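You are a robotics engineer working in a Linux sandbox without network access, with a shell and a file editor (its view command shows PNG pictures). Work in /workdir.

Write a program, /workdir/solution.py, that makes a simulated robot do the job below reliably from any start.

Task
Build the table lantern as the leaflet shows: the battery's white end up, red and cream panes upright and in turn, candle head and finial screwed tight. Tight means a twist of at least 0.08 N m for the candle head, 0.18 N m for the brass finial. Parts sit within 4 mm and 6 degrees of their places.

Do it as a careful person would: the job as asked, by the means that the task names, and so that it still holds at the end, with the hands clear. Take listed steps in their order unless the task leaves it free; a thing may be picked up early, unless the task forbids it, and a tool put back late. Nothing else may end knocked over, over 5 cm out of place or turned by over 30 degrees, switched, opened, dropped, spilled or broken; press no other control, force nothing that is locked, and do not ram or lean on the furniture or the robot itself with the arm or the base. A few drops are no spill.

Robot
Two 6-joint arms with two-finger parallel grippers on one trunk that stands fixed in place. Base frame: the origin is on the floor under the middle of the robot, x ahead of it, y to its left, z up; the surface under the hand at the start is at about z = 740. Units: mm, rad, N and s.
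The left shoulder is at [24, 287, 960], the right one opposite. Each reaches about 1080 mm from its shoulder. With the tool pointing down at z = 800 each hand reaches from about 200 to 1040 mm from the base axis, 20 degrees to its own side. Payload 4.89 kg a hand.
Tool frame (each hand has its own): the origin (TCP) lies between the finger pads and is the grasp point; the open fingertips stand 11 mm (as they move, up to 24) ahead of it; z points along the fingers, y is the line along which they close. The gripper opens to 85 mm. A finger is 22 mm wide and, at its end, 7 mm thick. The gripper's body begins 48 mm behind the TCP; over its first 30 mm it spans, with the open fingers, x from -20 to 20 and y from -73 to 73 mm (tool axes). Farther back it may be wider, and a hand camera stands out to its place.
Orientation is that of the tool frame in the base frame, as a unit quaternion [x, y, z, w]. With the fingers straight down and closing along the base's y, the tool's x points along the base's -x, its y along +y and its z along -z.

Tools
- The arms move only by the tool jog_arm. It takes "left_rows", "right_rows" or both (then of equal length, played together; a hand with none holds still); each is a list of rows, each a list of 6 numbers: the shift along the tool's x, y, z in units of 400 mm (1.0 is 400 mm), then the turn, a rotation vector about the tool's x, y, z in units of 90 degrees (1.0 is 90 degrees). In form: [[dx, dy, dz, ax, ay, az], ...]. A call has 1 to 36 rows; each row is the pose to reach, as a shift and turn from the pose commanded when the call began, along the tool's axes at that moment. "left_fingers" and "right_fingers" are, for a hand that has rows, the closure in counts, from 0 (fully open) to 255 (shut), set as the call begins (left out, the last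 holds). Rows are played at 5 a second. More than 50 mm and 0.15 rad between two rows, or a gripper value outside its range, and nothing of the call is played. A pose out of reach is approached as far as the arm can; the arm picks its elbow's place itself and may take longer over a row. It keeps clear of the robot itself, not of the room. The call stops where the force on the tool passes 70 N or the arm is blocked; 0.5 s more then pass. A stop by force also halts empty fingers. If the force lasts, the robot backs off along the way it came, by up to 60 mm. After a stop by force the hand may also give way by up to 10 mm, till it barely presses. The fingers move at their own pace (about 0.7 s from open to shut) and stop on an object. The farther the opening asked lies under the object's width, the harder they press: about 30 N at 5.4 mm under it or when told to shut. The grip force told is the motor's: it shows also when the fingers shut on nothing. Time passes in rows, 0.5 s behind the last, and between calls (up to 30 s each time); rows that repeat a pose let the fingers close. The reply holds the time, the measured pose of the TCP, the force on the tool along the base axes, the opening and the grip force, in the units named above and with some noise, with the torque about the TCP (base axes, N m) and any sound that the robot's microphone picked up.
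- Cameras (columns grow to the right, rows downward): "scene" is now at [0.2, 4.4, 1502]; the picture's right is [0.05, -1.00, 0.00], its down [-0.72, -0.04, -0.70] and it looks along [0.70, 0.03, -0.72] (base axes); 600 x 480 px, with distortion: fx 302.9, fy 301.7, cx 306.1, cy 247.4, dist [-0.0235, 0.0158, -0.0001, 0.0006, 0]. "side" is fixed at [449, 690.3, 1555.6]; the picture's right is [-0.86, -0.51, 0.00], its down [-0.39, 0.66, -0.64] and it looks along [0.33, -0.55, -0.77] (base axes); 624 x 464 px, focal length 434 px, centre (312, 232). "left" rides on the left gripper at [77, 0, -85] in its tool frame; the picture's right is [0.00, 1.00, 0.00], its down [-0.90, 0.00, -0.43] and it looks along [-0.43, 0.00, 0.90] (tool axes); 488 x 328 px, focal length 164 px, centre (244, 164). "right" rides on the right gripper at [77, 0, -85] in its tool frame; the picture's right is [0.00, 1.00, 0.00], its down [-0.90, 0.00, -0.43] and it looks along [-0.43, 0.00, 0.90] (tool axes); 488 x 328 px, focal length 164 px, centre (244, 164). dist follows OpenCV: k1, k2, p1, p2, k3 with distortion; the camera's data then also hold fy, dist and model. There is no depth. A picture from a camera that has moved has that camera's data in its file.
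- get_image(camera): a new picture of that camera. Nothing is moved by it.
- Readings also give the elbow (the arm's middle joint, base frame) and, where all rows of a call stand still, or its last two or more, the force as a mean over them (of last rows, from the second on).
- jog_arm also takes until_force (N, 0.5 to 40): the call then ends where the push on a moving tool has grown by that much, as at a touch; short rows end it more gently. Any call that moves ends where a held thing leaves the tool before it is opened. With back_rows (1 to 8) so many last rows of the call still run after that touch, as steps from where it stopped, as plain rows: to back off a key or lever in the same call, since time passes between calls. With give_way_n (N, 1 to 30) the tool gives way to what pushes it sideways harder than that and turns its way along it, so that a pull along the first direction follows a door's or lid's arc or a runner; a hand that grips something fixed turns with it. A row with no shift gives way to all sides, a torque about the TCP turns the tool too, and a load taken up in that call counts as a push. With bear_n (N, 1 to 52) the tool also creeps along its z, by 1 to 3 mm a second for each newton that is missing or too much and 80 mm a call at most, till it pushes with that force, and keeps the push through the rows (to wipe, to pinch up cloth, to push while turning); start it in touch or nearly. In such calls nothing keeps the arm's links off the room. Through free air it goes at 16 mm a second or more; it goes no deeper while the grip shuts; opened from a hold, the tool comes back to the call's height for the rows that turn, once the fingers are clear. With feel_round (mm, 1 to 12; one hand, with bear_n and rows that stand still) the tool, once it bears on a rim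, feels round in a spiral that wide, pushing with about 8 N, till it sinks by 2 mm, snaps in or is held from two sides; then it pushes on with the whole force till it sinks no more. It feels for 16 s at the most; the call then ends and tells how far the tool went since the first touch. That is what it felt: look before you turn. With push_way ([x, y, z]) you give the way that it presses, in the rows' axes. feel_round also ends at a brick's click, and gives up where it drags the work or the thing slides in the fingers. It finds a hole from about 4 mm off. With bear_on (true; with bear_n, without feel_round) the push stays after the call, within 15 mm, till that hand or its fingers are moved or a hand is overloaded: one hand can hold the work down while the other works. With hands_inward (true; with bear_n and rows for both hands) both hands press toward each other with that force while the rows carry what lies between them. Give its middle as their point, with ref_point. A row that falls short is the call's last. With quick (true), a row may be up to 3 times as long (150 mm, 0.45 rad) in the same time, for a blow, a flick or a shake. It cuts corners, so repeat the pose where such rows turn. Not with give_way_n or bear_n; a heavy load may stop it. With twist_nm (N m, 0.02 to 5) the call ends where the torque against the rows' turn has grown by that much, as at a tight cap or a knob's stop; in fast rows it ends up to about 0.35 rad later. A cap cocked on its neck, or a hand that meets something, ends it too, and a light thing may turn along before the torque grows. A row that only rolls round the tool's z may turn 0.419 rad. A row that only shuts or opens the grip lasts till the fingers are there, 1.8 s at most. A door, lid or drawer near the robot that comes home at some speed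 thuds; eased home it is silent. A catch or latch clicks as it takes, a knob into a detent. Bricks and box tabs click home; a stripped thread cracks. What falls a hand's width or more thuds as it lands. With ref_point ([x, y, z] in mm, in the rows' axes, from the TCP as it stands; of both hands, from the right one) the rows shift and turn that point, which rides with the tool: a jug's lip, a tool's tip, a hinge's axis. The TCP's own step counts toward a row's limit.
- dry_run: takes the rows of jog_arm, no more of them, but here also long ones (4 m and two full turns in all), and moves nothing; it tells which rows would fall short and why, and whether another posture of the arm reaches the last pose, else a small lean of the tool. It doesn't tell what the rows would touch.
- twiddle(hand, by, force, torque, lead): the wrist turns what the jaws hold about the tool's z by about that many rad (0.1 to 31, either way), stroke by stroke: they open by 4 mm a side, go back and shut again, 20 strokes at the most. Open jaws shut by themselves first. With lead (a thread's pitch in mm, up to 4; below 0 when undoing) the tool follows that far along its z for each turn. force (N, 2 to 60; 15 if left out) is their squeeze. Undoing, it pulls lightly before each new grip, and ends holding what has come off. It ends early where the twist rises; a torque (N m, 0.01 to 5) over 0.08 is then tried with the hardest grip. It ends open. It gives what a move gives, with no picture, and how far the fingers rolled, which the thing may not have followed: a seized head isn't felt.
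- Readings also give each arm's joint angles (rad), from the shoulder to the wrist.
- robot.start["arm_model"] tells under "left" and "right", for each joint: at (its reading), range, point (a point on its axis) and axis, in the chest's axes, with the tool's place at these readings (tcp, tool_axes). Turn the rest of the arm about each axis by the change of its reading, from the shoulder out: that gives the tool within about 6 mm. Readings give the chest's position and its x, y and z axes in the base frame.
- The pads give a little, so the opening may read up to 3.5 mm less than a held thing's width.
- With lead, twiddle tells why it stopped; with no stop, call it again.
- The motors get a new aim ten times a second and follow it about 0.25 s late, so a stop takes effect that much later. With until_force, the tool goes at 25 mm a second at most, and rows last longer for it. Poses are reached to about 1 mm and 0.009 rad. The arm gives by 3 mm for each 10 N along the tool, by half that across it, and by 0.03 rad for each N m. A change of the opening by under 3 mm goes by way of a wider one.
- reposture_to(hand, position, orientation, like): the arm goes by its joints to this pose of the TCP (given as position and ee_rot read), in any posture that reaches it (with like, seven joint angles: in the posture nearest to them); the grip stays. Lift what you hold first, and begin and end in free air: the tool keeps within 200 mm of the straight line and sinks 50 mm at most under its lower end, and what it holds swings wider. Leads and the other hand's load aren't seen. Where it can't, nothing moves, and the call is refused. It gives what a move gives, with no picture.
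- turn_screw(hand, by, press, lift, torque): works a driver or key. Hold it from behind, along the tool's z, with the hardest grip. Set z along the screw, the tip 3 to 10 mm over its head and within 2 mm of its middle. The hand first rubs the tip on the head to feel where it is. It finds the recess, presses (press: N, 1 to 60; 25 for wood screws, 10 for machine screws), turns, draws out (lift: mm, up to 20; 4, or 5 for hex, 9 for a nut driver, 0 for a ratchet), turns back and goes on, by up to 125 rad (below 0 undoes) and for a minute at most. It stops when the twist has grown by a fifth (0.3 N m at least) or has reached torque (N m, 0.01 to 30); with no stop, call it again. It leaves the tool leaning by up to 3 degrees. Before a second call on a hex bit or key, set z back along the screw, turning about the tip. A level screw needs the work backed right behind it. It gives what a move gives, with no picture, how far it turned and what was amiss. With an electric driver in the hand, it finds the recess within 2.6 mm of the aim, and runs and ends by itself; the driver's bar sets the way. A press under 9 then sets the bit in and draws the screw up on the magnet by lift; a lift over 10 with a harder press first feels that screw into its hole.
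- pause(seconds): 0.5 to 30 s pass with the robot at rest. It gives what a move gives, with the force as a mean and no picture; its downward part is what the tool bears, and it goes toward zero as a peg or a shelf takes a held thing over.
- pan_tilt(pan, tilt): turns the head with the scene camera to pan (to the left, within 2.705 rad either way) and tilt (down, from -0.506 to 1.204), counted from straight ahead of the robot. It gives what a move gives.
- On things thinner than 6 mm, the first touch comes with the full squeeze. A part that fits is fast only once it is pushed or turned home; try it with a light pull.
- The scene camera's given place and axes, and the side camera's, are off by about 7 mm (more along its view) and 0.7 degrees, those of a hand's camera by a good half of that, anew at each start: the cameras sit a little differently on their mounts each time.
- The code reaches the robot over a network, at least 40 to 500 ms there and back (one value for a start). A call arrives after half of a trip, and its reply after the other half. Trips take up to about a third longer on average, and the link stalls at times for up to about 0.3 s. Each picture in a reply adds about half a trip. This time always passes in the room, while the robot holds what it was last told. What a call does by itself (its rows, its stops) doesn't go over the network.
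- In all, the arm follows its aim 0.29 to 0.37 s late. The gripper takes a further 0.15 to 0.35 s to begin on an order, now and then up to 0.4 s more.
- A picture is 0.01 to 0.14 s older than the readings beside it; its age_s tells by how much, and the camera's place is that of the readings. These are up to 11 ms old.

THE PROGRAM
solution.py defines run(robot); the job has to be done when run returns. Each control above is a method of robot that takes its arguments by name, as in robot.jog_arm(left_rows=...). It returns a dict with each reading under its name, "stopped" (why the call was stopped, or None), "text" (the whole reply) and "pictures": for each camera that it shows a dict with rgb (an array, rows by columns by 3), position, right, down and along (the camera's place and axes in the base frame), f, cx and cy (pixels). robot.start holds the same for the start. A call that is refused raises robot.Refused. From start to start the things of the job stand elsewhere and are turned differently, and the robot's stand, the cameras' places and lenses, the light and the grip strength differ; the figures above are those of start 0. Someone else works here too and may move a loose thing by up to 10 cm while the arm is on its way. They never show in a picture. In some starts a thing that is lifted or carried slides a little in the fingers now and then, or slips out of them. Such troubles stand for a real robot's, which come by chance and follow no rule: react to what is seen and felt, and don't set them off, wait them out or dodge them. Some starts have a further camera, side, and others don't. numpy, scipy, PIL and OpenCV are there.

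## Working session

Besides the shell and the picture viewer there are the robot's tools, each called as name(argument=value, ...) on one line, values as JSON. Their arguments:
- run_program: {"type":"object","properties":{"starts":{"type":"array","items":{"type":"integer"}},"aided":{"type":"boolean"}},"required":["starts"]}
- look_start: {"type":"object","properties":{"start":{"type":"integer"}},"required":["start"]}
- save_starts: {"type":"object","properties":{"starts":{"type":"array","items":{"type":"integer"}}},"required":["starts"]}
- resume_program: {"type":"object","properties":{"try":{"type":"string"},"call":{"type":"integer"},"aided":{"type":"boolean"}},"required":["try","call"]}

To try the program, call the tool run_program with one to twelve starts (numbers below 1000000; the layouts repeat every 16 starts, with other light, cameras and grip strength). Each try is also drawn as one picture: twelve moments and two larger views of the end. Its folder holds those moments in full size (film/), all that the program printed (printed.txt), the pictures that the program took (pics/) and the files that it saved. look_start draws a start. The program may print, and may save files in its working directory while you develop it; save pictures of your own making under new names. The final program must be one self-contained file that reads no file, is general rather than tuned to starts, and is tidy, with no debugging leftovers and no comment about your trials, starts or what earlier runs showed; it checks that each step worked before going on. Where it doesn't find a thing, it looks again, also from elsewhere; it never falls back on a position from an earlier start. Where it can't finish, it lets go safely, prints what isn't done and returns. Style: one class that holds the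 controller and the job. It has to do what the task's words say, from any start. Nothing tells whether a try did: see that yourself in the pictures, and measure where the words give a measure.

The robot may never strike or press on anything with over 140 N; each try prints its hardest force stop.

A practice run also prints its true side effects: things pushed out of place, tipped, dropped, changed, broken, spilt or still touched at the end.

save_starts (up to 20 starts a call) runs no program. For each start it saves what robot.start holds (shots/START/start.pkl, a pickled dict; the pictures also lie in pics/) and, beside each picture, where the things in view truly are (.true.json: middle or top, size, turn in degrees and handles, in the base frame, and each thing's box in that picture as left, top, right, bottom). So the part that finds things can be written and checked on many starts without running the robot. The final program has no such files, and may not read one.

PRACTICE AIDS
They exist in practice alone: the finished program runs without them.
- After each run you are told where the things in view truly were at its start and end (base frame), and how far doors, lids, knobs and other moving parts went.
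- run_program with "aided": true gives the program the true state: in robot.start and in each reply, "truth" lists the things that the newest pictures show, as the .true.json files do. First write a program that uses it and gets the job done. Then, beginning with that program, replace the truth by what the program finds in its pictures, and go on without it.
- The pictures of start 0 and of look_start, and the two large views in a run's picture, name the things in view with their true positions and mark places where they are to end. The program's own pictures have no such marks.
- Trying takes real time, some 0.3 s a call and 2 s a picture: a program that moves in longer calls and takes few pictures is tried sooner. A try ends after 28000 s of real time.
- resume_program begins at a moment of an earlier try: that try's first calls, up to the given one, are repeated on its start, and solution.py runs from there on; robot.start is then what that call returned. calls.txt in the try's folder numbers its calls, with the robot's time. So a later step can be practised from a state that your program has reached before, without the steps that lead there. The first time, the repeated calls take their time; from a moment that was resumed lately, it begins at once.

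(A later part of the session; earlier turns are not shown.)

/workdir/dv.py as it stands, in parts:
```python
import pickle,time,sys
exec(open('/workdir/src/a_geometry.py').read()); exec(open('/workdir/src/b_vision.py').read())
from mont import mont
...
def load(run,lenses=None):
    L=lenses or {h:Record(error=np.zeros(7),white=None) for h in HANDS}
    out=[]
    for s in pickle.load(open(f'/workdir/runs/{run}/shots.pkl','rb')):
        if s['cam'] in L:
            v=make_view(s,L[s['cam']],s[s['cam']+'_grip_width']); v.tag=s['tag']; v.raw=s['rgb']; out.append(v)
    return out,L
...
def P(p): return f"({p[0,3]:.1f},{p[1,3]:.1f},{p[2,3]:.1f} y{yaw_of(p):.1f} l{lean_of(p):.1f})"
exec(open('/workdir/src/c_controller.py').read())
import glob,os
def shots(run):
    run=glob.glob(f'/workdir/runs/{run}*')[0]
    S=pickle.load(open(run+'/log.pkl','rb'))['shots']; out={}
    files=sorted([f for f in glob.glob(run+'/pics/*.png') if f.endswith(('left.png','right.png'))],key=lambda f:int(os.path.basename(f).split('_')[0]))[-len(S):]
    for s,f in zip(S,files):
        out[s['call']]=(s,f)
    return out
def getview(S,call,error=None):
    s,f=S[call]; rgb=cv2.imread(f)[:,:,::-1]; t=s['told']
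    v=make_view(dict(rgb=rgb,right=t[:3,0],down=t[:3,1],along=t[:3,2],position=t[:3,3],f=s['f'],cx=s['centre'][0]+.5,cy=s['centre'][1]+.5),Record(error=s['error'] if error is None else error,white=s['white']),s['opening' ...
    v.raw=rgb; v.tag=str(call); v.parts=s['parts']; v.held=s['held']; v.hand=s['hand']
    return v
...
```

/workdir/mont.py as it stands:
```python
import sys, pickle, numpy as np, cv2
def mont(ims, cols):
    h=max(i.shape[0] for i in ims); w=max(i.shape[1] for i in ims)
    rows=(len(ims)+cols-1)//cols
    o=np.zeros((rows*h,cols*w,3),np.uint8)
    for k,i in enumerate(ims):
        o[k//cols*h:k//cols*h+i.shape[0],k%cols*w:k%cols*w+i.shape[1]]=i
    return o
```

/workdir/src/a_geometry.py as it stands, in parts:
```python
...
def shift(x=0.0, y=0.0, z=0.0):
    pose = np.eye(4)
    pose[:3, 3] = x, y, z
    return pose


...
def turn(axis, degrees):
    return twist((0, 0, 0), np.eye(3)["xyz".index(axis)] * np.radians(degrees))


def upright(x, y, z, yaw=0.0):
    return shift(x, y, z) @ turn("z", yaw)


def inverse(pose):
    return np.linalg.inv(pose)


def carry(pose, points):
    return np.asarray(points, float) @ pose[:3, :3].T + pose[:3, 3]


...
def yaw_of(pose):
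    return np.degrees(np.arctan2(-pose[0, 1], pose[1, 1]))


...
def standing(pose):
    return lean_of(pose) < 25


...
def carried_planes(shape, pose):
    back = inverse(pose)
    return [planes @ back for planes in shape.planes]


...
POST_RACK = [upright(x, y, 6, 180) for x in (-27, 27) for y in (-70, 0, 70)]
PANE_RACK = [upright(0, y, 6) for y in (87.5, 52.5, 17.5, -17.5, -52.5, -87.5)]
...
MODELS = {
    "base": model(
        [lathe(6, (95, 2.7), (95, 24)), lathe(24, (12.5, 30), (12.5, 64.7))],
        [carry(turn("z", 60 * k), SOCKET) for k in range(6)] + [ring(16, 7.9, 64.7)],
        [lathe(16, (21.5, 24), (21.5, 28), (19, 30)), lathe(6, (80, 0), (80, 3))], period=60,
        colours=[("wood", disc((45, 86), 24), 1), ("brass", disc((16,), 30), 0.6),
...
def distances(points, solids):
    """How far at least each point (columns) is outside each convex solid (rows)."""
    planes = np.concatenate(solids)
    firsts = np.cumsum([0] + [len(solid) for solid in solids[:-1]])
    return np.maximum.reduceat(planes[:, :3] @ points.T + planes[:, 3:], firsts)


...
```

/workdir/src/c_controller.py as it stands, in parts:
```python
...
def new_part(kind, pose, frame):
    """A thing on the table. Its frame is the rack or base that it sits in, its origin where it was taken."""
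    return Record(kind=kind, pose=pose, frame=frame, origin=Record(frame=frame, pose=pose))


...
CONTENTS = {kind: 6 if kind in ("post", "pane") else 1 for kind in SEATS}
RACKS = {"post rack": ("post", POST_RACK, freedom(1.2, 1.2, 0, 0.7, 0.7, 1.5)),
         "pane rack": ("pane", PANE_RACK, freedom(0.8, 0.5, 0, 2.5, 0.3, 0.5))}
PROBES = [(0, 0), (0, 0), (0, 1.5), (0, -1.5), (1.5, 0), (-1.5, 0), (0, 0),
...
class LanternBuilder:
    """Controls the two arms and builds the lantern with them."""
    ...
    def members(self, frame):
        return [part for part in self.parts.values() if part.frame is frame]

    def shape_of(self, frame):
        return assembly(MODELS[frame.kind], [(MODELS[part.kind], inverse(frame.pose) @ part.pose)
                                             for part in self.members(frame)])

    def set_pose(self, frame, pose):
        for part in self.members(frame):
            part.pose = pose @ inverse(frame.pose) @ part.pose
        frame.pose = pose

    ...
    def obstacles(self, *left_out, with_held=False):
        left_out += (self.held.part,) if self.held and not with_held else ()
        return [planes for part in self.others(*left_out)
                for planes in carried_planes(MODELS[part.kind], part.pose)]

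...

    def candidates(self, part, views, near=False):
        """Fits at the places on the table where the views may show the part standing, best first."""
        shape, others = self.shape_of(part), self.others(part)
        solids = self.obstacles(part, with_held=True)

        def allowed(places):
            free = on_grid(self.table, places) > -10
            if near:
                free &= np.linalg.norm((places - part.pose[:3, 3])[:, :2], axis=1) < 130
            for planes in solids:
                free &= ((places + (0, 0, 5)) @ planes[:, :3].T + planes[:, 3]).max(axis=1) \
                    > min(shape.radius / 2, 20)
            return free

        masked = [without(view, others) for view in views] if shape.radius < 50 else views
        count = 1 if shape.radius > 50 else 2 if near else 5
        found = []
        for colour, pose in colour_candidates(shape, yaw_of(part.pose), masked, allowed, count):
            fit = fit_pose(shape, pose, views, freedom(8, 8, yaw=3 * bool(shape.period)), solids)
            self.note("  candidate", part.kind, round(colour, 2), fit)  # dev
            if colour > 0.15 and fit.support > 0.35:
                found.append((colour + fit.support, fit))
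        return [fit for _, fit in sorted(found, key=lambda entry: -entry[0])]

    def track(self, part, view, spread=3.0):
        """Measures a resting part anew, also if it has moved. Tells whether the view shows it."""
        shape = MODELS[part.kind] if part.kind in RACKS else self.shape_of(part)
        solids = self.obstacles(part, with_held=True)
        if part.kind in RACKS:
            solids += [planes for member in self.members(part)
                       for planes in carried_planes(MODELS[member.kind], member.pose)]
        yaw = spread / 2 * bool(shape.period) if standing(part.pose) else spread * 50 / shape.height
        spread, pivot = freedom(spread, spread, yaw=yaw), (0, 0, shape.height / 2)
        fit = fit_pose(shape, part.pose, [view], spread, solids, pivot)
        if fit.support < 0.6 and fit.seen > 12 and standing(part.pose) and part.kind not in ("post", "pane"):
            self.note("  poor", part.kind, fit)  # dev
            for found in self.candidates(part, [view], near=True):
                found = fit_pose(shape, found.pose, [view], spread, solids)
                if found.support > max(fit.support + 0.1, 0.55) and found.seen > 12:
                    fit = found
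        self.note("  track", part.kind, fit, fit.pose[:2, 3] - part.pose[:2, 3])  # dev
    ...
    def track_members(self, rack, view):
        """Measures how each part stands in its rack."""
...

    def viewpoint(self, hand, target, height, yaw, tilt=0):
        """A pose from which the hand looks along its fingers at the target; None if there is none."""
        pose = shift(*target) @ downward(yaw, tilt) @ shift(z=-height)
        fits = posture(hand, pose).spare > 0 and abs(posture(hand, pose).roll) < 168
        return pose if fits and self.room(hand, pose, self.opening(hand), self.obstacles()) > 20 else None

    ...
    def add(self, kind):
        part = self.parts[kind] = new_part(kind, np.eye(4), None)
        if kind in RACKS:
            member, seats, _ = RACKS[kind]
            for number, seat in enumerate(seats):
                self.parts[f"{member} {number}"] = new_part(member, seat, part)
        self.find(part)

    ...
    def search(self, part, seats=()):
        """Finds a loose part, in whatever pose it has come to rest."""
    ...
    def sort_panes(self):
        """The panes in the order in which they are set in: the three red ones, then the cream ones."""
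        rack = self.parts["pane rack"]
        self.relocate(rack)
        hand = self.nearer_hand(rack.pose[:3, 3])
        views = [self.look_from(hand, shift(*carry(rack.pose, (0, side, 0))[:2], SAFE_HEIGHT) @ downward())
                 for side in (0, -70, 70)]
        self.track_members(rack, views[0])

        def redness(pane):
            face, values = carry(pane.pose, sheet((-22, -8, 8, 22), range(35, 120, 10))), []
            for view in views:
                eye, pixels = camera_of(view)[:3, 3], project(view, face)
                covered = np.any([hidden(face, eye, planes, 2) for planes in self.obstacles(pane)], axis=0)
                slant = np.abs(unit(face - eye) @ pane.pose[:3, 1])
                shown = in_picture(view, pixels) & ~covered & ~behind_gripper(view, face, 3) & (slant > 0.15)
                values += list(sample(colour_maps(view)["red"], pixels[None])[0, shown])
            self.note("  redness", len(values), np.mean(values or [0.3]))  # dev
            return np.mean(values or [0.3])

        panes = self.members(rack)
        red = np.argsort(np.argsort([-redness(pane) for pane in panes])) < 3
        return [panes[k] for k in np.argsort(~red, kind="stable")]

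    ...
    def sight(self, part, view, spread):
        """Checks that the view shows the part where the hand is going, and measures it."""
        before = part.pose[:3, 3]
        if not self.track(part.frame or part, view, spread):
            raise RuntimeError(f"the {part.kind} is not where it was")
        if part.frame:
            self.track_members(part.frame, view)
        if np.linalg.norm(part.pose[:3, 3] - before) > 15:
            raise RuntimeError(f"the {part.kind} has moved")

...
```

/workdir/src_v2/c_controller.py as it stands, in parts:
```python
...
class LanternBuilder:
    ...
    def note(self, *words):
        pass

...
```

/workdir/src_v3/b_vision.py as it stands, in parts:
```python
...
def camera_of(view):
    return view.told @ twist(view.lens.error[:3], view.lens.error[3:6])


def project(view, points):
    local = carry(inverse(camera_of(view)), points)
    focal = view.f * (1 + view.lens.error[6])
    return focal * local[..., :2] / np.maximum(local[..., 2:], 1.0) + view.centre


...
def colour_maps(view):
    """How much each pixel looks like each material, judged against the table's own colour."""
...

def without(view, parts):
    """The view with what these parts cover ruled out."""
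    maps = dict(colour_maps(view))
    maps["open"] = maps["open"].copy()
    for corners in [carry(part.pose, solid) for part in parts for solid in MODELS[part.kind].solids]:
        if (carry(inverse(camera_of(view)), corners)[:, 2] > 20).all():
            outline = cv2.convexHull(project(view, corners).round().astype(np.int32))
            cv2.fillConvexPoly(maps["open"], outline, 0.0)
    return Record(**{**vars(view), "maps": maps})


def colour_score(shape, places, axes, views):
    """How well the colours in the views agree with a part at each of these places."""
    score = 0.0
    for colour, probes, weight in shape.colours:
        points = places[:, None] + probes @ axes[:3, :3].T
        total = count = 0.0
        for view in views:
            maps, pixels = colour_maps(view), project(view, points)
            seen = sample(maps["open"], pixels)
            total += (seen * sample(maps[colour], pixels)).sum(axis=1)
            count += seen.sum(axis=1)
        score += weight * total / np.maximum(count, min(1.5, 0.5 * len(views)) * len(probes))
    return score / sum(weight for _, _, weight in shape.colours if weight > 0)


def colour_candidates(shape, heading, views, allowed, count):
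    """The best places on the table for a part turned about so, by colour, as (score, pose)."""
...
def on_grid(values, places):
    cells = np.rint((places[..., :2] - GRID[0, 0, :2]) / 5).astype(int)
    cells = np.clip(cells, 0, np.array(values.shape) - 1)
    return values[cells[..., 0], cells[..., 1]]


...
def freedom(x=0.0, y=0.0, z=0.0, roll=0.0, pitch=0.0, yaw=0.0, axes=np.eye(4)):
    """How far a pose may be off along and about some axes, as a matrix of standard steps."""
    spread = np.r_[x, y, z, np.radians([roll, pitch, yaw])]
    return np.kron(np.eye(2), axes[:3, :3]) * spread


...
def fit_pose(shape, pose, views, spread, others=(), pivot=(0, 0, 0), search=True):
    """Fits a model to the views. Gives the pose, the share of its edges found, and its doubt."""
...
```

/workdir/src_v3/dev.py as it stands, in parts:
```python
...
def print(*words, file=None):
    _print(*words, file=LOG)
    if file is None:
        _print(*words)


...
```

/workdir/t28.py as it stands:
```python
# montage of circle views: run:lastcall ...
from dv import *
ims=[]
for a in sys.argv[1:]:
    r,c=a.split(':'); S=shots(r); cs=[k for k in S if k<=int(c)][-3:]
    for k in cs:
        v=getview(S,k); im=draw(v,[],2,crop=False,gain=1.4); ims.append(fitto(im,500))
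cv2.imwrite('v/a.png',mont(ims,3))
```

```bash
cd /workdir; echo 44; grep -n -B14 -A6 -m1 "pane was missed" runs/026_start44/log.txt | cut -c1-170; echo 43; grep -B32 -A14 -m1 "no hand can take the pane" runs/026_start43/log.txt | cut -c1-170; echo 42;  grep -B14 -A8 -m1 "post was missed" runs/026_start42/log.txt | cut -c1-170
```

```text
44
410-[538] DOWN pane 0 True [ -0.54   0.25 127.81] [-1.12  0.18  2.98]
411-[541]   track base (625.4,19.4,740.0 y-35.5 l0.0) s0.83 n629 [-0.17  0.2 ]
412-[541] SEATED pane (588.8,-31.9,765.9 y-35.8 l0.0) s1.00 n92 [ 0.11 -0.01 -0.14]
413-[541] MARK pane 3 t 1334.7
414-[541] plan pane 1 2 ('left', '(-0.0,0.0,118.4 y-0.0 l180.0)', '(769.9,62.7,864.4 y16.9 l180.0)', 21)
415-[544]   track pane rack (794.3,-20.6,740.0 y16.5 l0.0) s0.68 n98 [-0.97  0.39]
416-[544]   in rack (769.4,63.2,746.0 y16.5 l3.8) s0.20 n87 [-0.04 -0.09  0.  ]
417-[544]   in rack (809.1,-71.2,746.0 y16.9 l2.7) s0.92 n97 [ 0.46  0.15 -0.  ]
418-[544]   in rack (819.3,-104.6,746.0 y16.8 l2.5) s0.94 n94 [ 0.72  0.21 -0.  ]
419-[546]   track pane rack (794.0,-20.8,740.0 y16.8 l0.0) s0.75 n98 [-0.36 -0.13]
420-[546]   in rack (768.6,62.9,746.0 y16.8 l3.3) s0.16 n91 [ 0.01 -0.07  0.  ]
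421-[546]   in rack (809.2,-71.1,746.0 y17.0 l2.7) s0.94 n101 [ 0.18  0.09 -0.  ]
422-[546]   in rack (819.1,-104.8,746.0 y17.1 l4.5) s0.87 n94 [-0.33 -0.22  0.01]
423-[551]   gripped 0.1 25.0 [-0.6, -0.1, -0.2]
424:the pane was missed; looking again
425-[551] MARK mishap 551 t 1352.9
426-[556]   SHORT (773.8,-31.7,1048.0 y19.3 l180.0) (775.1,-35.9,1045.5 y19.1 l179.5) [0.328, 0.826, 0.0, 0.642, 1.461, 1.576, -0.005]
427-[558]   track pane rack (794.4,-20.3,740.0 y16.8 l0.0) s0.74 n89 [0.49 0.42]
428-[558] plan pane 1 2 ('left', '(-0.0,0.0,118.4 y-0.0 l180.0)', '(769.1,63.4,864.4 y16.8 l180.0)', 22)
429-[564]   track pane rack (794.1,-20.5,740.0 y16.7 l0.0) s0.75 n94 [-0.31 -0.2 ]
430-[564]   in rack (768.9,63.1,746.0 y16.8 l7.7) s0.22 n88 [-0.05 -0.18  0.  ]
43
[497] FOUND post (1042.6,483.3,749.9 y60.7 l90.0) [1007.86  421.29  749.9 ] 1.3 False
[497] plan post 1 108 False
[497] plan post 18 108 ('left', '(8.2,-14.1,108.2 y-60.0 l105.0)', '(656.9,460.8,766.2 y40.7 l165.0)', 10)
[497] plan post 1 1 False
no hand can take the post as it lies; looking again
[497] MARK mishap 497 t 1361.6
[505]   loose post (973.2,359.3,749.9 y-119.3 l90.0) s0.92 n211 0.89 False 1.28
[505]   loose post (778.2,10.8,750.0 y-24.9 l0.0) s0.00 n0 -0.0 True 0.1
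[505]   loose post (942.4,407.3,746.1 y-48.9 l2.5) s0.28 n162 0.0 True 0.36
[505] FOUND post (1042.7,483.4,749.9 y60.7 l90.0) [1007.93  421.34  749.9 ] 1.28 False
[505] plan post 1 108 False
[505] plan post 18 108 ('left', '(8.2,-14.1,108.2 y-60.0 l105.0)', '(656.9,460.8,766.2 y40.7 l165.0)', 10)
[505] plan post 1 1 False
no hand can take the post as it lies; looking again
[505] MARK mishap 505 t 1400.9
GAVE UP post 5 the post could not be handled
[510]   track pane rack (927.2,-208.5,740.0 y-2.9 l0.0) s0.73 n65 [5.86 3.2 ]
[516]   in rack (931.8,-121.3,746.0 y-2.8 l7.2) s0.83 n46 [ 0.23 -0.15  0.  ]
[516]   in rack (930.0,-156.2,746.0 y-2.9 l0.7) s0.41 n91 [ 0.18 -0.12  0.  ]
[516]   in rack (928.3,-191.3,746.0 y-3.0 l7.4) s0.84 n89 [ 0.27 -0.22  0.  ]
[516]   in rack (926.3,-225.8,746.0 y-2.8 l8.7) s0.42 n17 [0.03 0.21 0.  ]
[516]   in rack (924.2,-261.0,746.0 y-2.8 l5.1) s0.63 n92 [-0.31 -0.07  0.  ]
[516]   in rack (922.1,-296.0,746.0 y-2.8 l4.8) s0.61 n71 [-0.68 -0.06  0.  ]
[516]   redness 23 0.5752987
[516]   redness 72 0.36484924
[516]   redness 59 0.28439048
[516]   redness 52 0.09937792
[516]   redness 64 0.0
[516]   redness 79 0.0
[516] plan pane 1 2 False
[516] plan pane 30 2 False
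[516] plan pane 1 0 False
no hand can take the pane as it lies; looking again
[516] MARK mishap 516 t 1431.7
[519]   track pane rack (927.4,-202.1,740.0 y-2.9 l0.0) s0.68 n84 [0.18 6.45]
[519] plan pane 1 2 False
[519] plan pane 30 2 False
[519] plan pane 1 0 False
no hand can take the pane as it lies; looking again
[519] MARK mishap 519 t 1444.6
[522]   track pane rack (927.4,-202.4,740.0 y-3.0 l0.0) s0.67 n71 [ 0.03 -0.33]
[522] plan pane 1 2 False
[522] plan pane 30 2 False
[522] plan pane 1 0 False
no hand can take the pane as it lies; looking again
[522] MARK mishap 522 t 1455.3
[525]   track pane rack (927.3,-201.9,740.0 y-3.0 l0.0) s0.67 n73 [-0.11  0.5 ]
42
[447]   track base (689.5,28.7,740.0 y-24.0 l0.0) s0.84 n245 [-0.19  0.85]
[447] SEATED post (682.1,98.7,750.1 y96.2 l0.1) s0.95 n57 [-0.14 -0.    0.15]
[447] MARK post 2 t 1204.8
[447] plan post 1 1 ('left', '(-0.0,-0.0,132.4 y90.0 l180.0)', '(819.6,226.5,878.4 y-80.7 l179.6)', 6)
[448]   SHORT (490.6,-382.2,1120.0 y1.6 l180.0) (492.3,-380.1,1124.2 y1.1 l179.7) [-0.22, -0.185, 0.0, 1.784, 1.597, 1.574, -0.243]
[452]   track post rack (782.9,292.1,740.0 y8.8 l0.0) s0.87 n103 [-0.3  -0.19]
[452]   in rack (819.4,226.2,746.0 y-170.8 l0.6) s0.07 n53 [-0.52 -0.12 -0.  ]
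[452]   in rack (808.7,296.8,746.0 y-171.1 l0.3) s0.85 n42 [-0.02  0.41  0.  ]
[452]   in rack (797.5,365.7,746.0 y-170.3 l0.2) s0.88 n23 [ 0.26  0.03 -0.  ]
[454]   track post rack (782.6,291.9,740.0 y8.7 l0.0) s0.79 n94 [-0.38 -0.2 ]
[454]   in rack (820.0,226.3,746.0 y-171.0 l0.1) s0.08 n57 [0.56 0.21 0.  ]
[454]   in rack (808.4,296.5,746.0 y-171.1 l0.2) s0.92 n42 [ 0.08 -0.15  0.  ]
[454]   in rack (797.3,365.4,746.0 y-170.3 l0.2) s0.89 n18 [ 0.03 -0.06 -0.  ]
[459]   gripped 0.3 20.7 [-0.3, -0.5, -0.1]
the post was missed; looking again
[459] MARK mishap 459 t 1232.6
[465]   track post rack (782.9,292.1,740.0 y8.9 l0.0) s0.87 n109 [0.35 0.17]
[465] plan post 1 1 ('left', '(-0.0,-0.0,132.4 y90.0 l180.0)', '(819.1,226.2,878.4 y-80.8 l179.6)', 6)
[467]   track post rack (783.0,291.9,740.0 y8.8 l0.0) s0.81 n96 [ 0.1  -0.18]
[467]   in rack (820.6,226.2,746.0 y-171.0 l0.1) s0.08 n52 [0.64 0.13 0.  ]
[467]   in rack (808.8,296.5,746.0 y-170.8 l0.3) s0.89 n41 [-0.11  0.02 -0.  ]
[467]   in rack (797.5,365.5,746.0 y-170.1 l0.1) s0.91 n21 [-0.02  0.08  0.  ]
[469]   track post rack (782.7,292.2,740.0 y8.7 l0.0) s0.80 n94 [-0.31  0.29]
```

```bash
cd /workdir; cat > t29.py <<'EOF'
# benchmark of track() with a displaced prior: t29.py kind n seed
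from dv import *
import re,base64,zlib
from multiprocessing import Pool
def builder(run,v):
    L=pickle.load(open(run+'/log.pkl','rb'))['marks']
    b=LanternBuilder.__new__(LanternBuilder); vars(b).update(pickle.loads(zlib.decompress(base64.b64decode(L['cal'][1]))))
    b.parts={n:Record(kind=k,pose=p.copy(),frame=f) for n,(k,p,f) in v.parts.items()}
    for p in b.parts.values(): p.frame=b.parts[p.frame] if p.frame else None; p.origin=Record(frame=p.frame,pose=p.pose)
    b.held=None; b.note=lambda *w:None
    if v.held: b.held=Record(part=b.parts[v.held[0]],hand=v.held[1],pose=v.held[2])
    return b
def cases(kind):
    out=[]
    for run in sorted(glob.glob('/workdir/runs/02[56]*')):
        if not os.path.exists(run+'/log.pkl'): continue
        T=open(run+'/log.txt').read(); cal=int(re.search(r'\[(\d+)\] MARK cal',T)[1]); end=re.search(r'\[(\d+)\] DROP',T)
        seen=set()
        for m in re.finditer(r'\[(\d+)\]   track '+kind+r' \((\S+),(\S+),(\S+) y(\S+) l(\S+)\) s(\S+) n(\d+)',T):
            c=int(m[1])
            if c>cal and float(m[7])>0.8 and float(m[6])<1 and c not in seen: seen.add(c); out.append((run,c,upright(*map(float,m.group(2,3,4,5)))))
    return out
def one(a):
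    (run,c,true),k=a; rng=np.random.default_rng(k)
    S=shots(os.path.basename(run)); v=getview(S,c); b=builder(run,v); part=b.parts[KIND]
    b.set_pose(part,true); r=rng.uniform(5,100) if k%5 else 0; t=rng.uniform(0,6.3)
    if 'rack' in KIND and k%5==1: r=rng.choice([35,70] if 'pane' in KIND else [70]); t=np.radians(yaw_of(true)+rng.choice([90,-90]))
    b.set_pose(part,shift(r*np.cos(t),r*np.sin(t))@true@turn('z',rng.uniform(-6,6)*(r>0)))
    notes=[]; b.note=lambda *w:notes.append(w); t0=time.time()
    ok=b.track(part,v,4); e=np.linalg.norm((part.pose-true)[:2,3]); f=[w for w in notes if 'track' in w[0]][-1][2]
    return run[-11:],c,round(r),ok,round(e,1),round(f.support,2),round(f.seen),len(b.members(part)),round(time.time()-t0,1)
if __name__=='__main__':
    KIND=sys.argv[1]; C=cases(KIND); rng=np.random.default_rng(int(sys.argv[3])); n=int(sys.argv[2])
    R=Pool(2).map(one,[(C[i],k) for k,i in enumerate(rng.integers(len(C),size=n))])
    good=[r for r in R if r[3] and r[4]<3]; bad=[r for r in R if r[3] and r[4]>=3]; rej=[r for r in R if not r[3]]
    print(KIND,len(C),'good',len(good),'wrong',len(bad),'rejected',len(rej),'t',np.mean([r[-1] for r in R]),'good supports',np.percentile([r[5] for r in good],[0,5,50]))
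    for r in bad[:12]: print('  wrong',r)
    for r in rej[:5]: print('  rej',r)
EOF
export OMP_NUM_THREADS=1 OPENBLAS_NUM_THREADS=1; time python3 t29.py "pane rack" 80 0;  time python3 t29.py "post rack" 80 0
```

```text
pane rack 298 good 56 wrong 20 rejected 4 t 0.4574999999999999 good supports [0.61 0.7  0.84]
  wrong ('026_start43', 710, 35, np.True_, np.float64(34.9), np.float64(0.61), 83, 5, 0.1)
  wrong ('026_start40', 607, 30, np.True_, np.float64(34.9), np.float64(0.66), 113, 1, 0.1)
  wrong ('025_start28', 555, 70, np.True_, np.float64(69.9), np.float64(0.45), 112, 2, 0.6)
  wrong ('026_start50', 797, 84, np.True_, np.float64(22.0), np.float64(0.62), 64, 5, 0.7)
  wrong ('026_start43', 708, 70, np.True_, np.float64(69.3), np.float64(0.61), 78, 5, 0.1)
  wrong ('026_start41', 714, 43, np.True_, np.float64(34.9), np.float64(0.76), 118, 1, 0.1)
  wrong ('026_start48', 559, 35, np.True_, np.float64(35.3), np.float64(0.64), 85, 4, 0.1)
  wrong ('026_start45', 492, 40, np.True_, np.float64(36.4), np.float64(0.62), 69, 6, 0.1)
  wrong ('026_start41', 685, 35, np.True_, np.float64(35.0), np.float64(0.67), 118, 2, 0.1)
  wrong ('025_start29', 364, 20, np.True_, np.float64(17.7), np.float64(0.76), 56, 6, 0.1)
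  wrong ('025_start28', 557, 35, np.True_, np.float64(34.9), np.float64(0.73), 106, 2, 0.1)
  wrong ('025_start27', 428, 17, np.True_, np.float64(21.3), np.float64(0.52), 74, 6, 0.8)
  rej ('025_start27', 530, 71, np.False_, np.float64(71.3), np.float64(0.05), 106, 2, 0.4)
  rej ('025_start27', 426, 79, np.False_, np.float64(78.5), np.float64(0.36), 46, 6, 0.8)
  rej ('025_start37', 609, 58, np.False_, np.float64(58.2), np.float64(0.28), 83, 5, 0.7)
  rej ('025_start35', 517, 92, np.False_, np.float64(92.4), np.float64(0.18), 88, 2, 0.4)
post rack 268 good 72 wrong 3 rejected 5 t 0.46624999999999994 good supports [0.68 0.69 0.85]
  wrong ('025_start28', 420, 70, np.True_, np.float64(70.0), np.float64(0.47), 109, 1, 0.4)
  wrong ('026_start41', 384, 70, np.True_, np.float64(69.4), np.float64(0.63), 56, 4, 0.1)
  wrong ('025_start34', 265, 70, np.True_, np.float64(70.0), np.float64(0.68), 54, 4, 0.1)
  rej ('026_start42', 333, 43, np.False_, np.float64(42.9), np.float64(0.17), 83, 5, 0.8)
  rej ('025_start29', 236, 20, np.False_, np.float64(20.2), np.float64(0.25), 72, 6, 0.5)
  rej ('026_start40', 321, 51, np.False_, np.float64(51.1), np.float64(0.41), 81, 3, 0.5)
  rej ('026_start49', 422, 34, np.False_, np.float64(34.4), np.float64(0.22), 92, 1, 0.5)
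  rej ('026_start47', 339, 51, np.False_, np.float64(51.0), np.float64(0.2), 92, 3, 0.6)
real	0m23.375s
user	0m41.936s
sys	0m1.777s

real	0m23.535s
user	0m42.817s
sys	0m1.518s
```

```bash
cd /workdir; python3 - <<'EOF'
from dv import *
for r,c in (('026_start46',661),('026_start40',740),('026_start43',516)):
    S=shots(r); c=max(k for k in S if k<=c)
    for t in S[c][0]['truth']:
        if t.get('tilt',0)>6 or 'crown' in t['name']: print(r,c,t)
EOF
python3 t28.py 026_start40:732 026_start44:749 026_start49:139 026_start39:495
```

```text
026_start46 661 {'name': 'cream lantern pane', 'centre': [843.0, -189.0, 759.0], 'size': [60.0, 4.0, 125.0], 'yaw': -17.0, 'tilt': 90, 'foot_top_z': [740.0, 777.0]}
026_start46 661 {'name': 'lantern crown', 'centre': [728.0, 363.0, 779.0], 'size': [186.0, 161.0, 78.0], 'yaw': 179.0, 'tilt': 0, 'foot_top_z': [740.0, 818.0]}
026_start40 739 {'name': 'red lantern pane', 'centre': [764.0, 86.0, 762.0], 'size': [60.0, 4.0, 125.0], 'yaw': 2.0, 'tilt': 109, 'foot_top_z': [740.0, 784.0]}
026_start40 739 {'name': 'cream lantern pane', 'centre': [802.0, -128.0, 813.0], 'size': [60.0, 4.0, 125.0], 'yaw': 2.0, 'tilt': 9, 'foot_top_z': [746.0, 879.0]}
026_start40 739 {'name': 'lantern crown', 'centre': [689.0, 380.0, 773.0], 'size': [186.0, 161.0, 78.0], 'yaw': 149.0, 'tilt': 142, 'foot_top_z': [693.0, 853.0]}
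026_start43 516 {'name': 'lantern post', 'centre': [1008.0, 421.0, 750.0], 'size': [19.0, 26.0, 142.0], 'yaw': 151.0, 'tilt': 90, 'foot_top_z': [734.0, 766.0]}
026_start43 516 {'name': 'lantern crown', 'centre': [724.0, 297.0, 779.0], 'size': [186.0, 161.0, 78.0], 'yaw': -89.0, 'tilt': 0, 'foot_top_z': [740.0, 818.0]}
```

View /workdir/v/a.png

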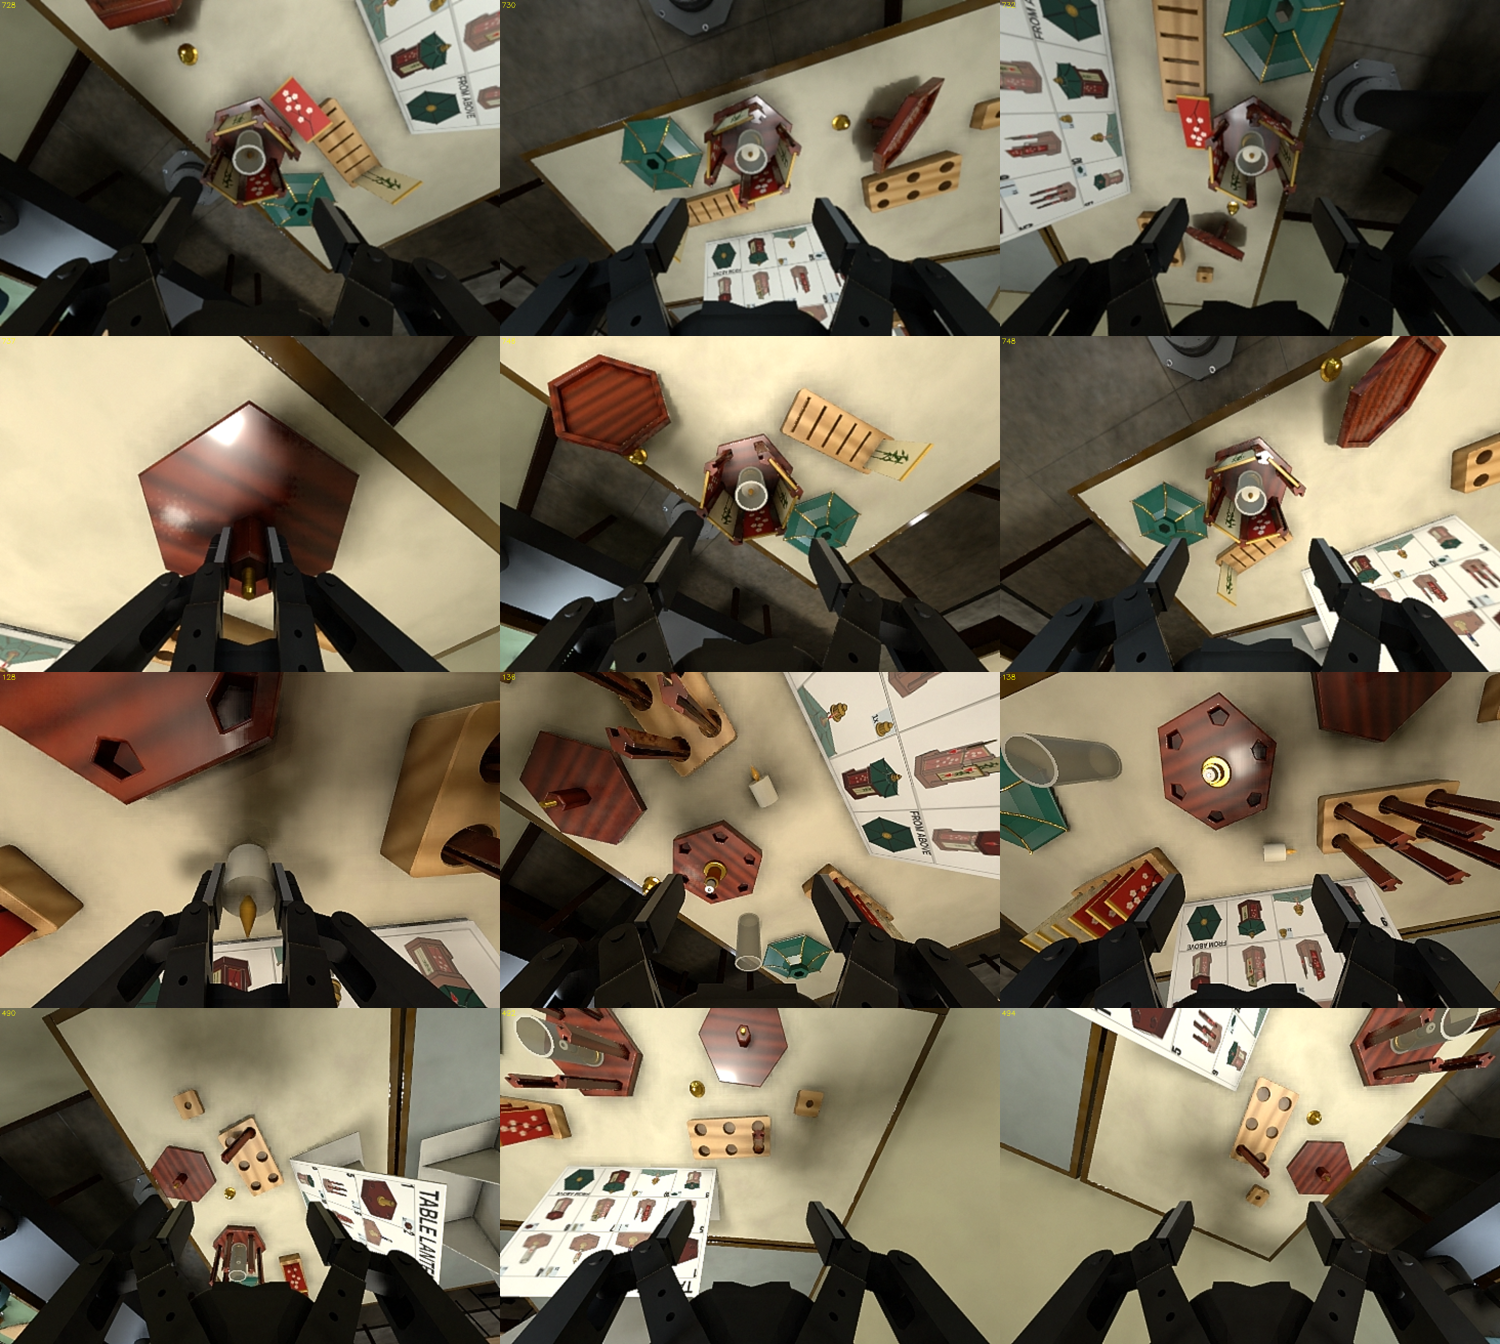

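```bash
cd /workdir; cp -r src src_v4; python3 - <<'EOF'
import re
p='src/b_vision.py'; s=open(p).read()
old=s[s.index("def without(view, parts):"):s.index("def colour_score(")]
new='''def without(view, parts):
    """The view with what these parts cover ruled out."""
    maps = dict(colour_maps(view))
    maps["open"] = maps["open"].copy()
    for corners in [carry(part.pose, solid) for part in parts for solid in MODELS[part.kind].solids]:
        depth = carry(inverse(camera_of(view)), corners)[:, 2:] - 20
        ahead = depth[:, 0] > 0
        if ahead.any():
            share = depth[ahead, None] / (depth[ahead, None] - depth[~ahead])
            cuts = corners[ahead, None] * (1 - share) + corners[~ahead] * share
            pixels = project(view, np.r_[corners[ahead], cuts.reshape(-1, 3)])
            cv2.fillConvexPoly(maps["open"], cv2.convexHull(pixels.round().astype(np.int32)), 0.0)
    return Record(**{**vars(view), "maps": maps})


'''
s=s.replace(old,new); open(p,'w').write(s)

p='src/c_controller.py'; s=open(p).read()
old=s[s.index("    def candidates(self, part, views, near=False):"):s.index("    def viewpoint(self")]
new='''    def candidates(self, part, views, near=False):
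        """Fits at the places on the table where the views may show the part standing, best first."""
        shape, others = self.shape_of(part), self.others(part)
        solids = self.obstacles(part, with_held=True)

        def allowed(places):
            free = on_grid(self.table, places) > -10
            if near:
                free &= np.linalg.norm((places - part.pose[:3, 3])[:, :2], axis=1) < 130
            return free & (distances(places + (0, 0, 5), solids).min(axis=0) > min(shape.radius / 2, 20))

        masked = [without(view, others) for view in views] if shape.radius < 50 else views
        count = 1 if shape.radius > 50 else 2 if near else 5
        found = []
        for colour, pose in colour_candidates(shape, yaw_of(part.pose), masked, allowed, count):
            fit = self.fit_in_place(part, pose, views, 8)
            self.note("  candidate", part.kind, round(colour, 2), fit)  # dev
            if colour > 0.15 and fit.support > 0.35:
                found.append((colour + fit.support, fit))
        return [fit for _, fit in sorted(found, key=lambda entry: -entry[0])]

    def fit_in_place(self, part, pose, views, spread):
        """Fits a resting thing that may be shifted and turned a little from a pose."""
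        shape, solids = self.shape_of(part), self.obstacles(part, with_held=True)
        yaw = min(spread / 2, 3) * bool(shape.period) if standing(pose) else spread * 50 / shape.height
        spread = freedom(spread, spread, yaw=yaw)
        if part.kind not in RACKS:
            return fit_pose(shape, pose, views, spread, solids, (0, 0, shape.height / 2))
        fit = self.fit_rack(part, pose, views, spread, solids)
        for step in (RACKS[part.kind].pitch, -RACKS[part.kind].pitch):
            other = self.fit_rack(part, fit.pose @ shift(y=step), views, spread, solids)
            while other.merit > fit.merit:
                fit, other = other, self.fit_rack(part, other.pose @ shift(y=step), views, spread, solids)
        return fit

    def fit_rack(self, rack, pose, views, spread, solids):
        """Fits a rack, and then each part as it stands in it. The support is that of them all."""
        shape, member = MODELS[rack.kind], MODELS[RACKS[rack.kind].member]
        seats = [inverse(rack.pose) @ part.pose for part in self.members(rack)]

        def cover(pose, but=None):
            return solids + [planes for seat in seats if seat is not but
                             for planes in carried_planes(member, pose @ seat)]

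        fit = fit_pose(shape, pose, views, spread, cover(pose))
        fit.members = [fit_pose(member, fit.pose @ seat, views,
                                freedom(*RACKS[rack.kind].play, axes=fit.pose @ seat),
                                cover(fit.pose, seat) + carried_planes(shape, fit.pose)) for seat in seats]
        fit.own = fit.support  # dev
        fit.seen, met = np.sum([(one.seen, one.seen * one.support) for one in [fit, *fit.members]], axis=0)
        fit.support, fit.merit = met / max(fit.seen, 6), met / (fit.seen + 30)
        return fit

    def track(self, part, view, spread=3.0):
        """Measures a resting thing anew, also if it has moved. Tells whether the view shows it."""
        fit = self.fit_in_place(part, part.pose, [view], spread)
        doubtful = fit.support < (0.85 if part.kind in RACKS else 0.6) and fit.seen > 12
        if doubtful and standing(part.pose) and part.kind not in ("post", "pane"):
            self.note("  poor", part.kind, fit)  # dev
            for found in self.candidates(part, [view], near=True):
                found = self.fit_in_place(part, found.pose, [view], spread)
                if found.support > max(fit.support + 0.05, 0.55) and found.seen > 12:
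                    fit = found
        self.note("  track", part.kind, fit, fit.pose[:2, 3] - part.pose[:2, 3])  # dev
        if fit.support < (0.65 if part.kind in RACKS else 0.45):
            return False
        self.set_pose(part, fit.pose)
        for member, seen in zip(self.members(part), getattr(fit, "members", ())):
            self.note("  in rack", seen, seen.pose[:3, 3] - member.pose[:3, 3])  # dev
            member.missing = seen.support < 0.4 and seen.seen > 20
            if seen.support > 0.55 and seen.seen > 20:
                member.pose = seen.pose
        return True

'''
s=s.replace(old,new)
s=s.replace('''RACKS = {"post rack": ("post", POST_RACK, freedom(1.2, 1.2, 0, 0.7, 0.7, 1.5)),
         "pane rack": ("pane", PANE_RACK, freedom(0.8, 0.5, 0, 2.5, 0.3, 0.5))}''','''RACKS = {"post rack": Record(member="post", seats=POST_RACK, pitch=70, play=(1.2, 1.2, 0, 0.7, 0.7, 1.5)),
         "pane rack": Record(member="pane", seats=PANE_RACK, pitch=35, play=(0.8, 0.5, 0, 2.5, 0.3, 0.5))}''')
s=s.replace('''            member, seats, _ = RACKS[kind]
            for number, seat in enumerate(seats):
                self.parts[f"{member} {number}"] = new_part(member, seat, part)''','''            member = RACKS[kind].member
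            for number, seat in enumerate(RACKS[kind].seats):
                self.parts[f"{member} {number}"] = new_part(member, seat, part)''')
s=s.replace("        self.track_members(rack, views[0])\n","        self.track(rack, views[0])\n")
s=s.replace('''        if part.frame:
            self.track_members(part.frame, view)
''','''        if part.missing:
            part.frame, part.missing = None, False
            raise RuntimeError(f"the {part.kind} is not in its rack")
''')
s=s.replace("return Record(kind=kind, pose=pose, frame=frame, origin=Record(frame=frame, pose=pose))","return Record(kind=kind, pose=pose, frame=frame, missing=False, origin=Record(frame=frame, pose=pose))")
open(p,'w').write(s)
EOF
export OMP_NUM_THREADS=1 OPENBLAS_NUM_THREADS=1; time python3 t29.py "pane rack" 80 0;  time python3 t29.py "post rack" 80 0
```

```text
pane rack 298 good 75 wrong 1 rejected 4 t 3.5837499999999998 good supports [0.69 0.83 0.93]
  wrong ('026_start50', 755, 34, True, np.float64(28.2), np.float64(0.72), 507, 5, 8.4)
  rej ('026_start50', 722, 70, False, np.float64(70.0), np.float64(0.61), 438, 5, 8.2)
  rej ('026_start50', 742, 45, False, np.float64(44.9), np.float64(0.61), 417, 5, 6.1)
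  rej ('025_start27', 530, 71, False, np.float64(71.3), np.float64(0.53), 298, 2, 3.5)
  rej ('026_start50', 742, 80, False, np.float64(79.7), np.float64(0.59), 433, 5, 5.4)
post rack 268 good 77 wrong 1 rejected 2 t 2.4050000000000002 good supports [0.69 0.85 0.9 ]
  wrong ('026_start42', 500, 87, True, np.float64(70.1), np.float64(0.75), 127, 3, 2.7)
  rej ('026_start42', 333, 43, False, np.float64(42.9), np.float64(0.34), 314, 5, 4.6)
  rej ('026_start49', 422, 34, False, np.float64(34.4), np.float64(0.14), 149, 1, 1.2)
real	2m33.907s
user	4m49.505s
sys	0m2.311s

real	1m42.211s
user	3m16.741s
sys	0m0.881s
```

```bash
cd /workdir; export OMP_NUM_THREADS=1 OPENBLAS_NUM_THREADS=1; for k in crown roof chimney "candle head" battery finial base; do python3 t29.py "$k" 70 0 | sed 's/np.float64//g; s/np.True_/T/; s/np.False_/F/'; done
```

```text
crown 51 good 70 wrong 0 rejected 0 t 0.5685714285714286 good supports [0.85 0.89 0.95]
roof 35 good 68 wrong 0 rejected 2 t 0.46 good supports [0.7  0.82 0.96]
  rej ('025_start31', 535, 91, False, (90.8), (0.43), 44, 0, 0.5)
  rej ('025_start30', 555, 67, False, (67.0), (0.2), 126, 0, 0.5)
chimney 17 good 68 wrong 0 rejected 2 t 1.131428571428571 good supports [0.8  0.82 0.84]
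  rej ('025_start29', 215, 36, False, (36.1), (0.18), 53, 0, 1.3)
  rej ('025_start29', 215, 91, False, (90.8), (0.26), 55, 0, 1.7)
candle head 32 good 32 wrong 2 rejected 36 t 0.9157142857142856 good supports [0.81 0.81 0.89]
  wrong ('026_start41', 161, 59, True, (65.6), (0.6), 27, 0, 0.1)
  wrong ('026_start41', 161, 75, True, (84.6), (0.83), 6, 0, 0.0)
  rej ('026_start41', 161, 54, False, (53.6), (0.08), 38, 0, 1.9)
  rej ('025_start37', 220, 30, False, (29.9), (0.12), 35, 0, 1.0)
  rej ('025_start28', 234, 56, False, (56.1), (0.1), 37, 0, 1.2)
  rej ('025_start27', 213, 64, False, (64.4), (0.12), 28, 0, 0.9)
  rej ('025_start31', 169, 36, False, (36.1), (0.12), 31, 0, 1.3)
battery 45 good 66 wrong 3 rejected 1 t 0.9185714285714287 good supports [0.83 0.85 0.94]
  wrong ('026_start44', 131, 10, True, (8.2), (0.68), 37, 0, 0.0)
  wrong ('025_start37', 193, 53, True, (56.0), (0.73), 32, 0, 0.1)
  wrong ('026_start48', 110, 95, True, (86.7), (0.61), 36, 0, 0.1)
  rej ('025_start27', 186, 96, False, (95.6), (0.0), 3, 0, 0.0)
finial 37 good 70 wrong 0 rejected 0 t 0.7485714285714287 good supports [0.79 0.81 0.88]
base 923 good 56 wrong 2 rejected 12 t 0.8642857142857144 good supports [0.81 0.83 0.88]
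  wrong ('026_start49', 759, 84, True, (10.6), (1.0), 14, 12, 0.9)
  wrong ('026_start41', 834, 75, True, (67.6), (0.48), 246, 13, 1.6)
  rej ('025_start28', 416, 56, False, (56.1), (0.24), 406, 7, 0.9)
  rej ('026_start39', 590, 85, False, (85.3), (0.31), 291, 7, 0.8)
  rej ('026_start39', 827, 43, False, (42.9), (0.2), 523, 11, 1.0)
  rej ('026_start48', 635, 45, False, (44.9), (0.4), 681, 12, 1.9)
  rej ('025_start37', 630, 51, False, (51.1), (0.31), 320, 10, 1.1)
```

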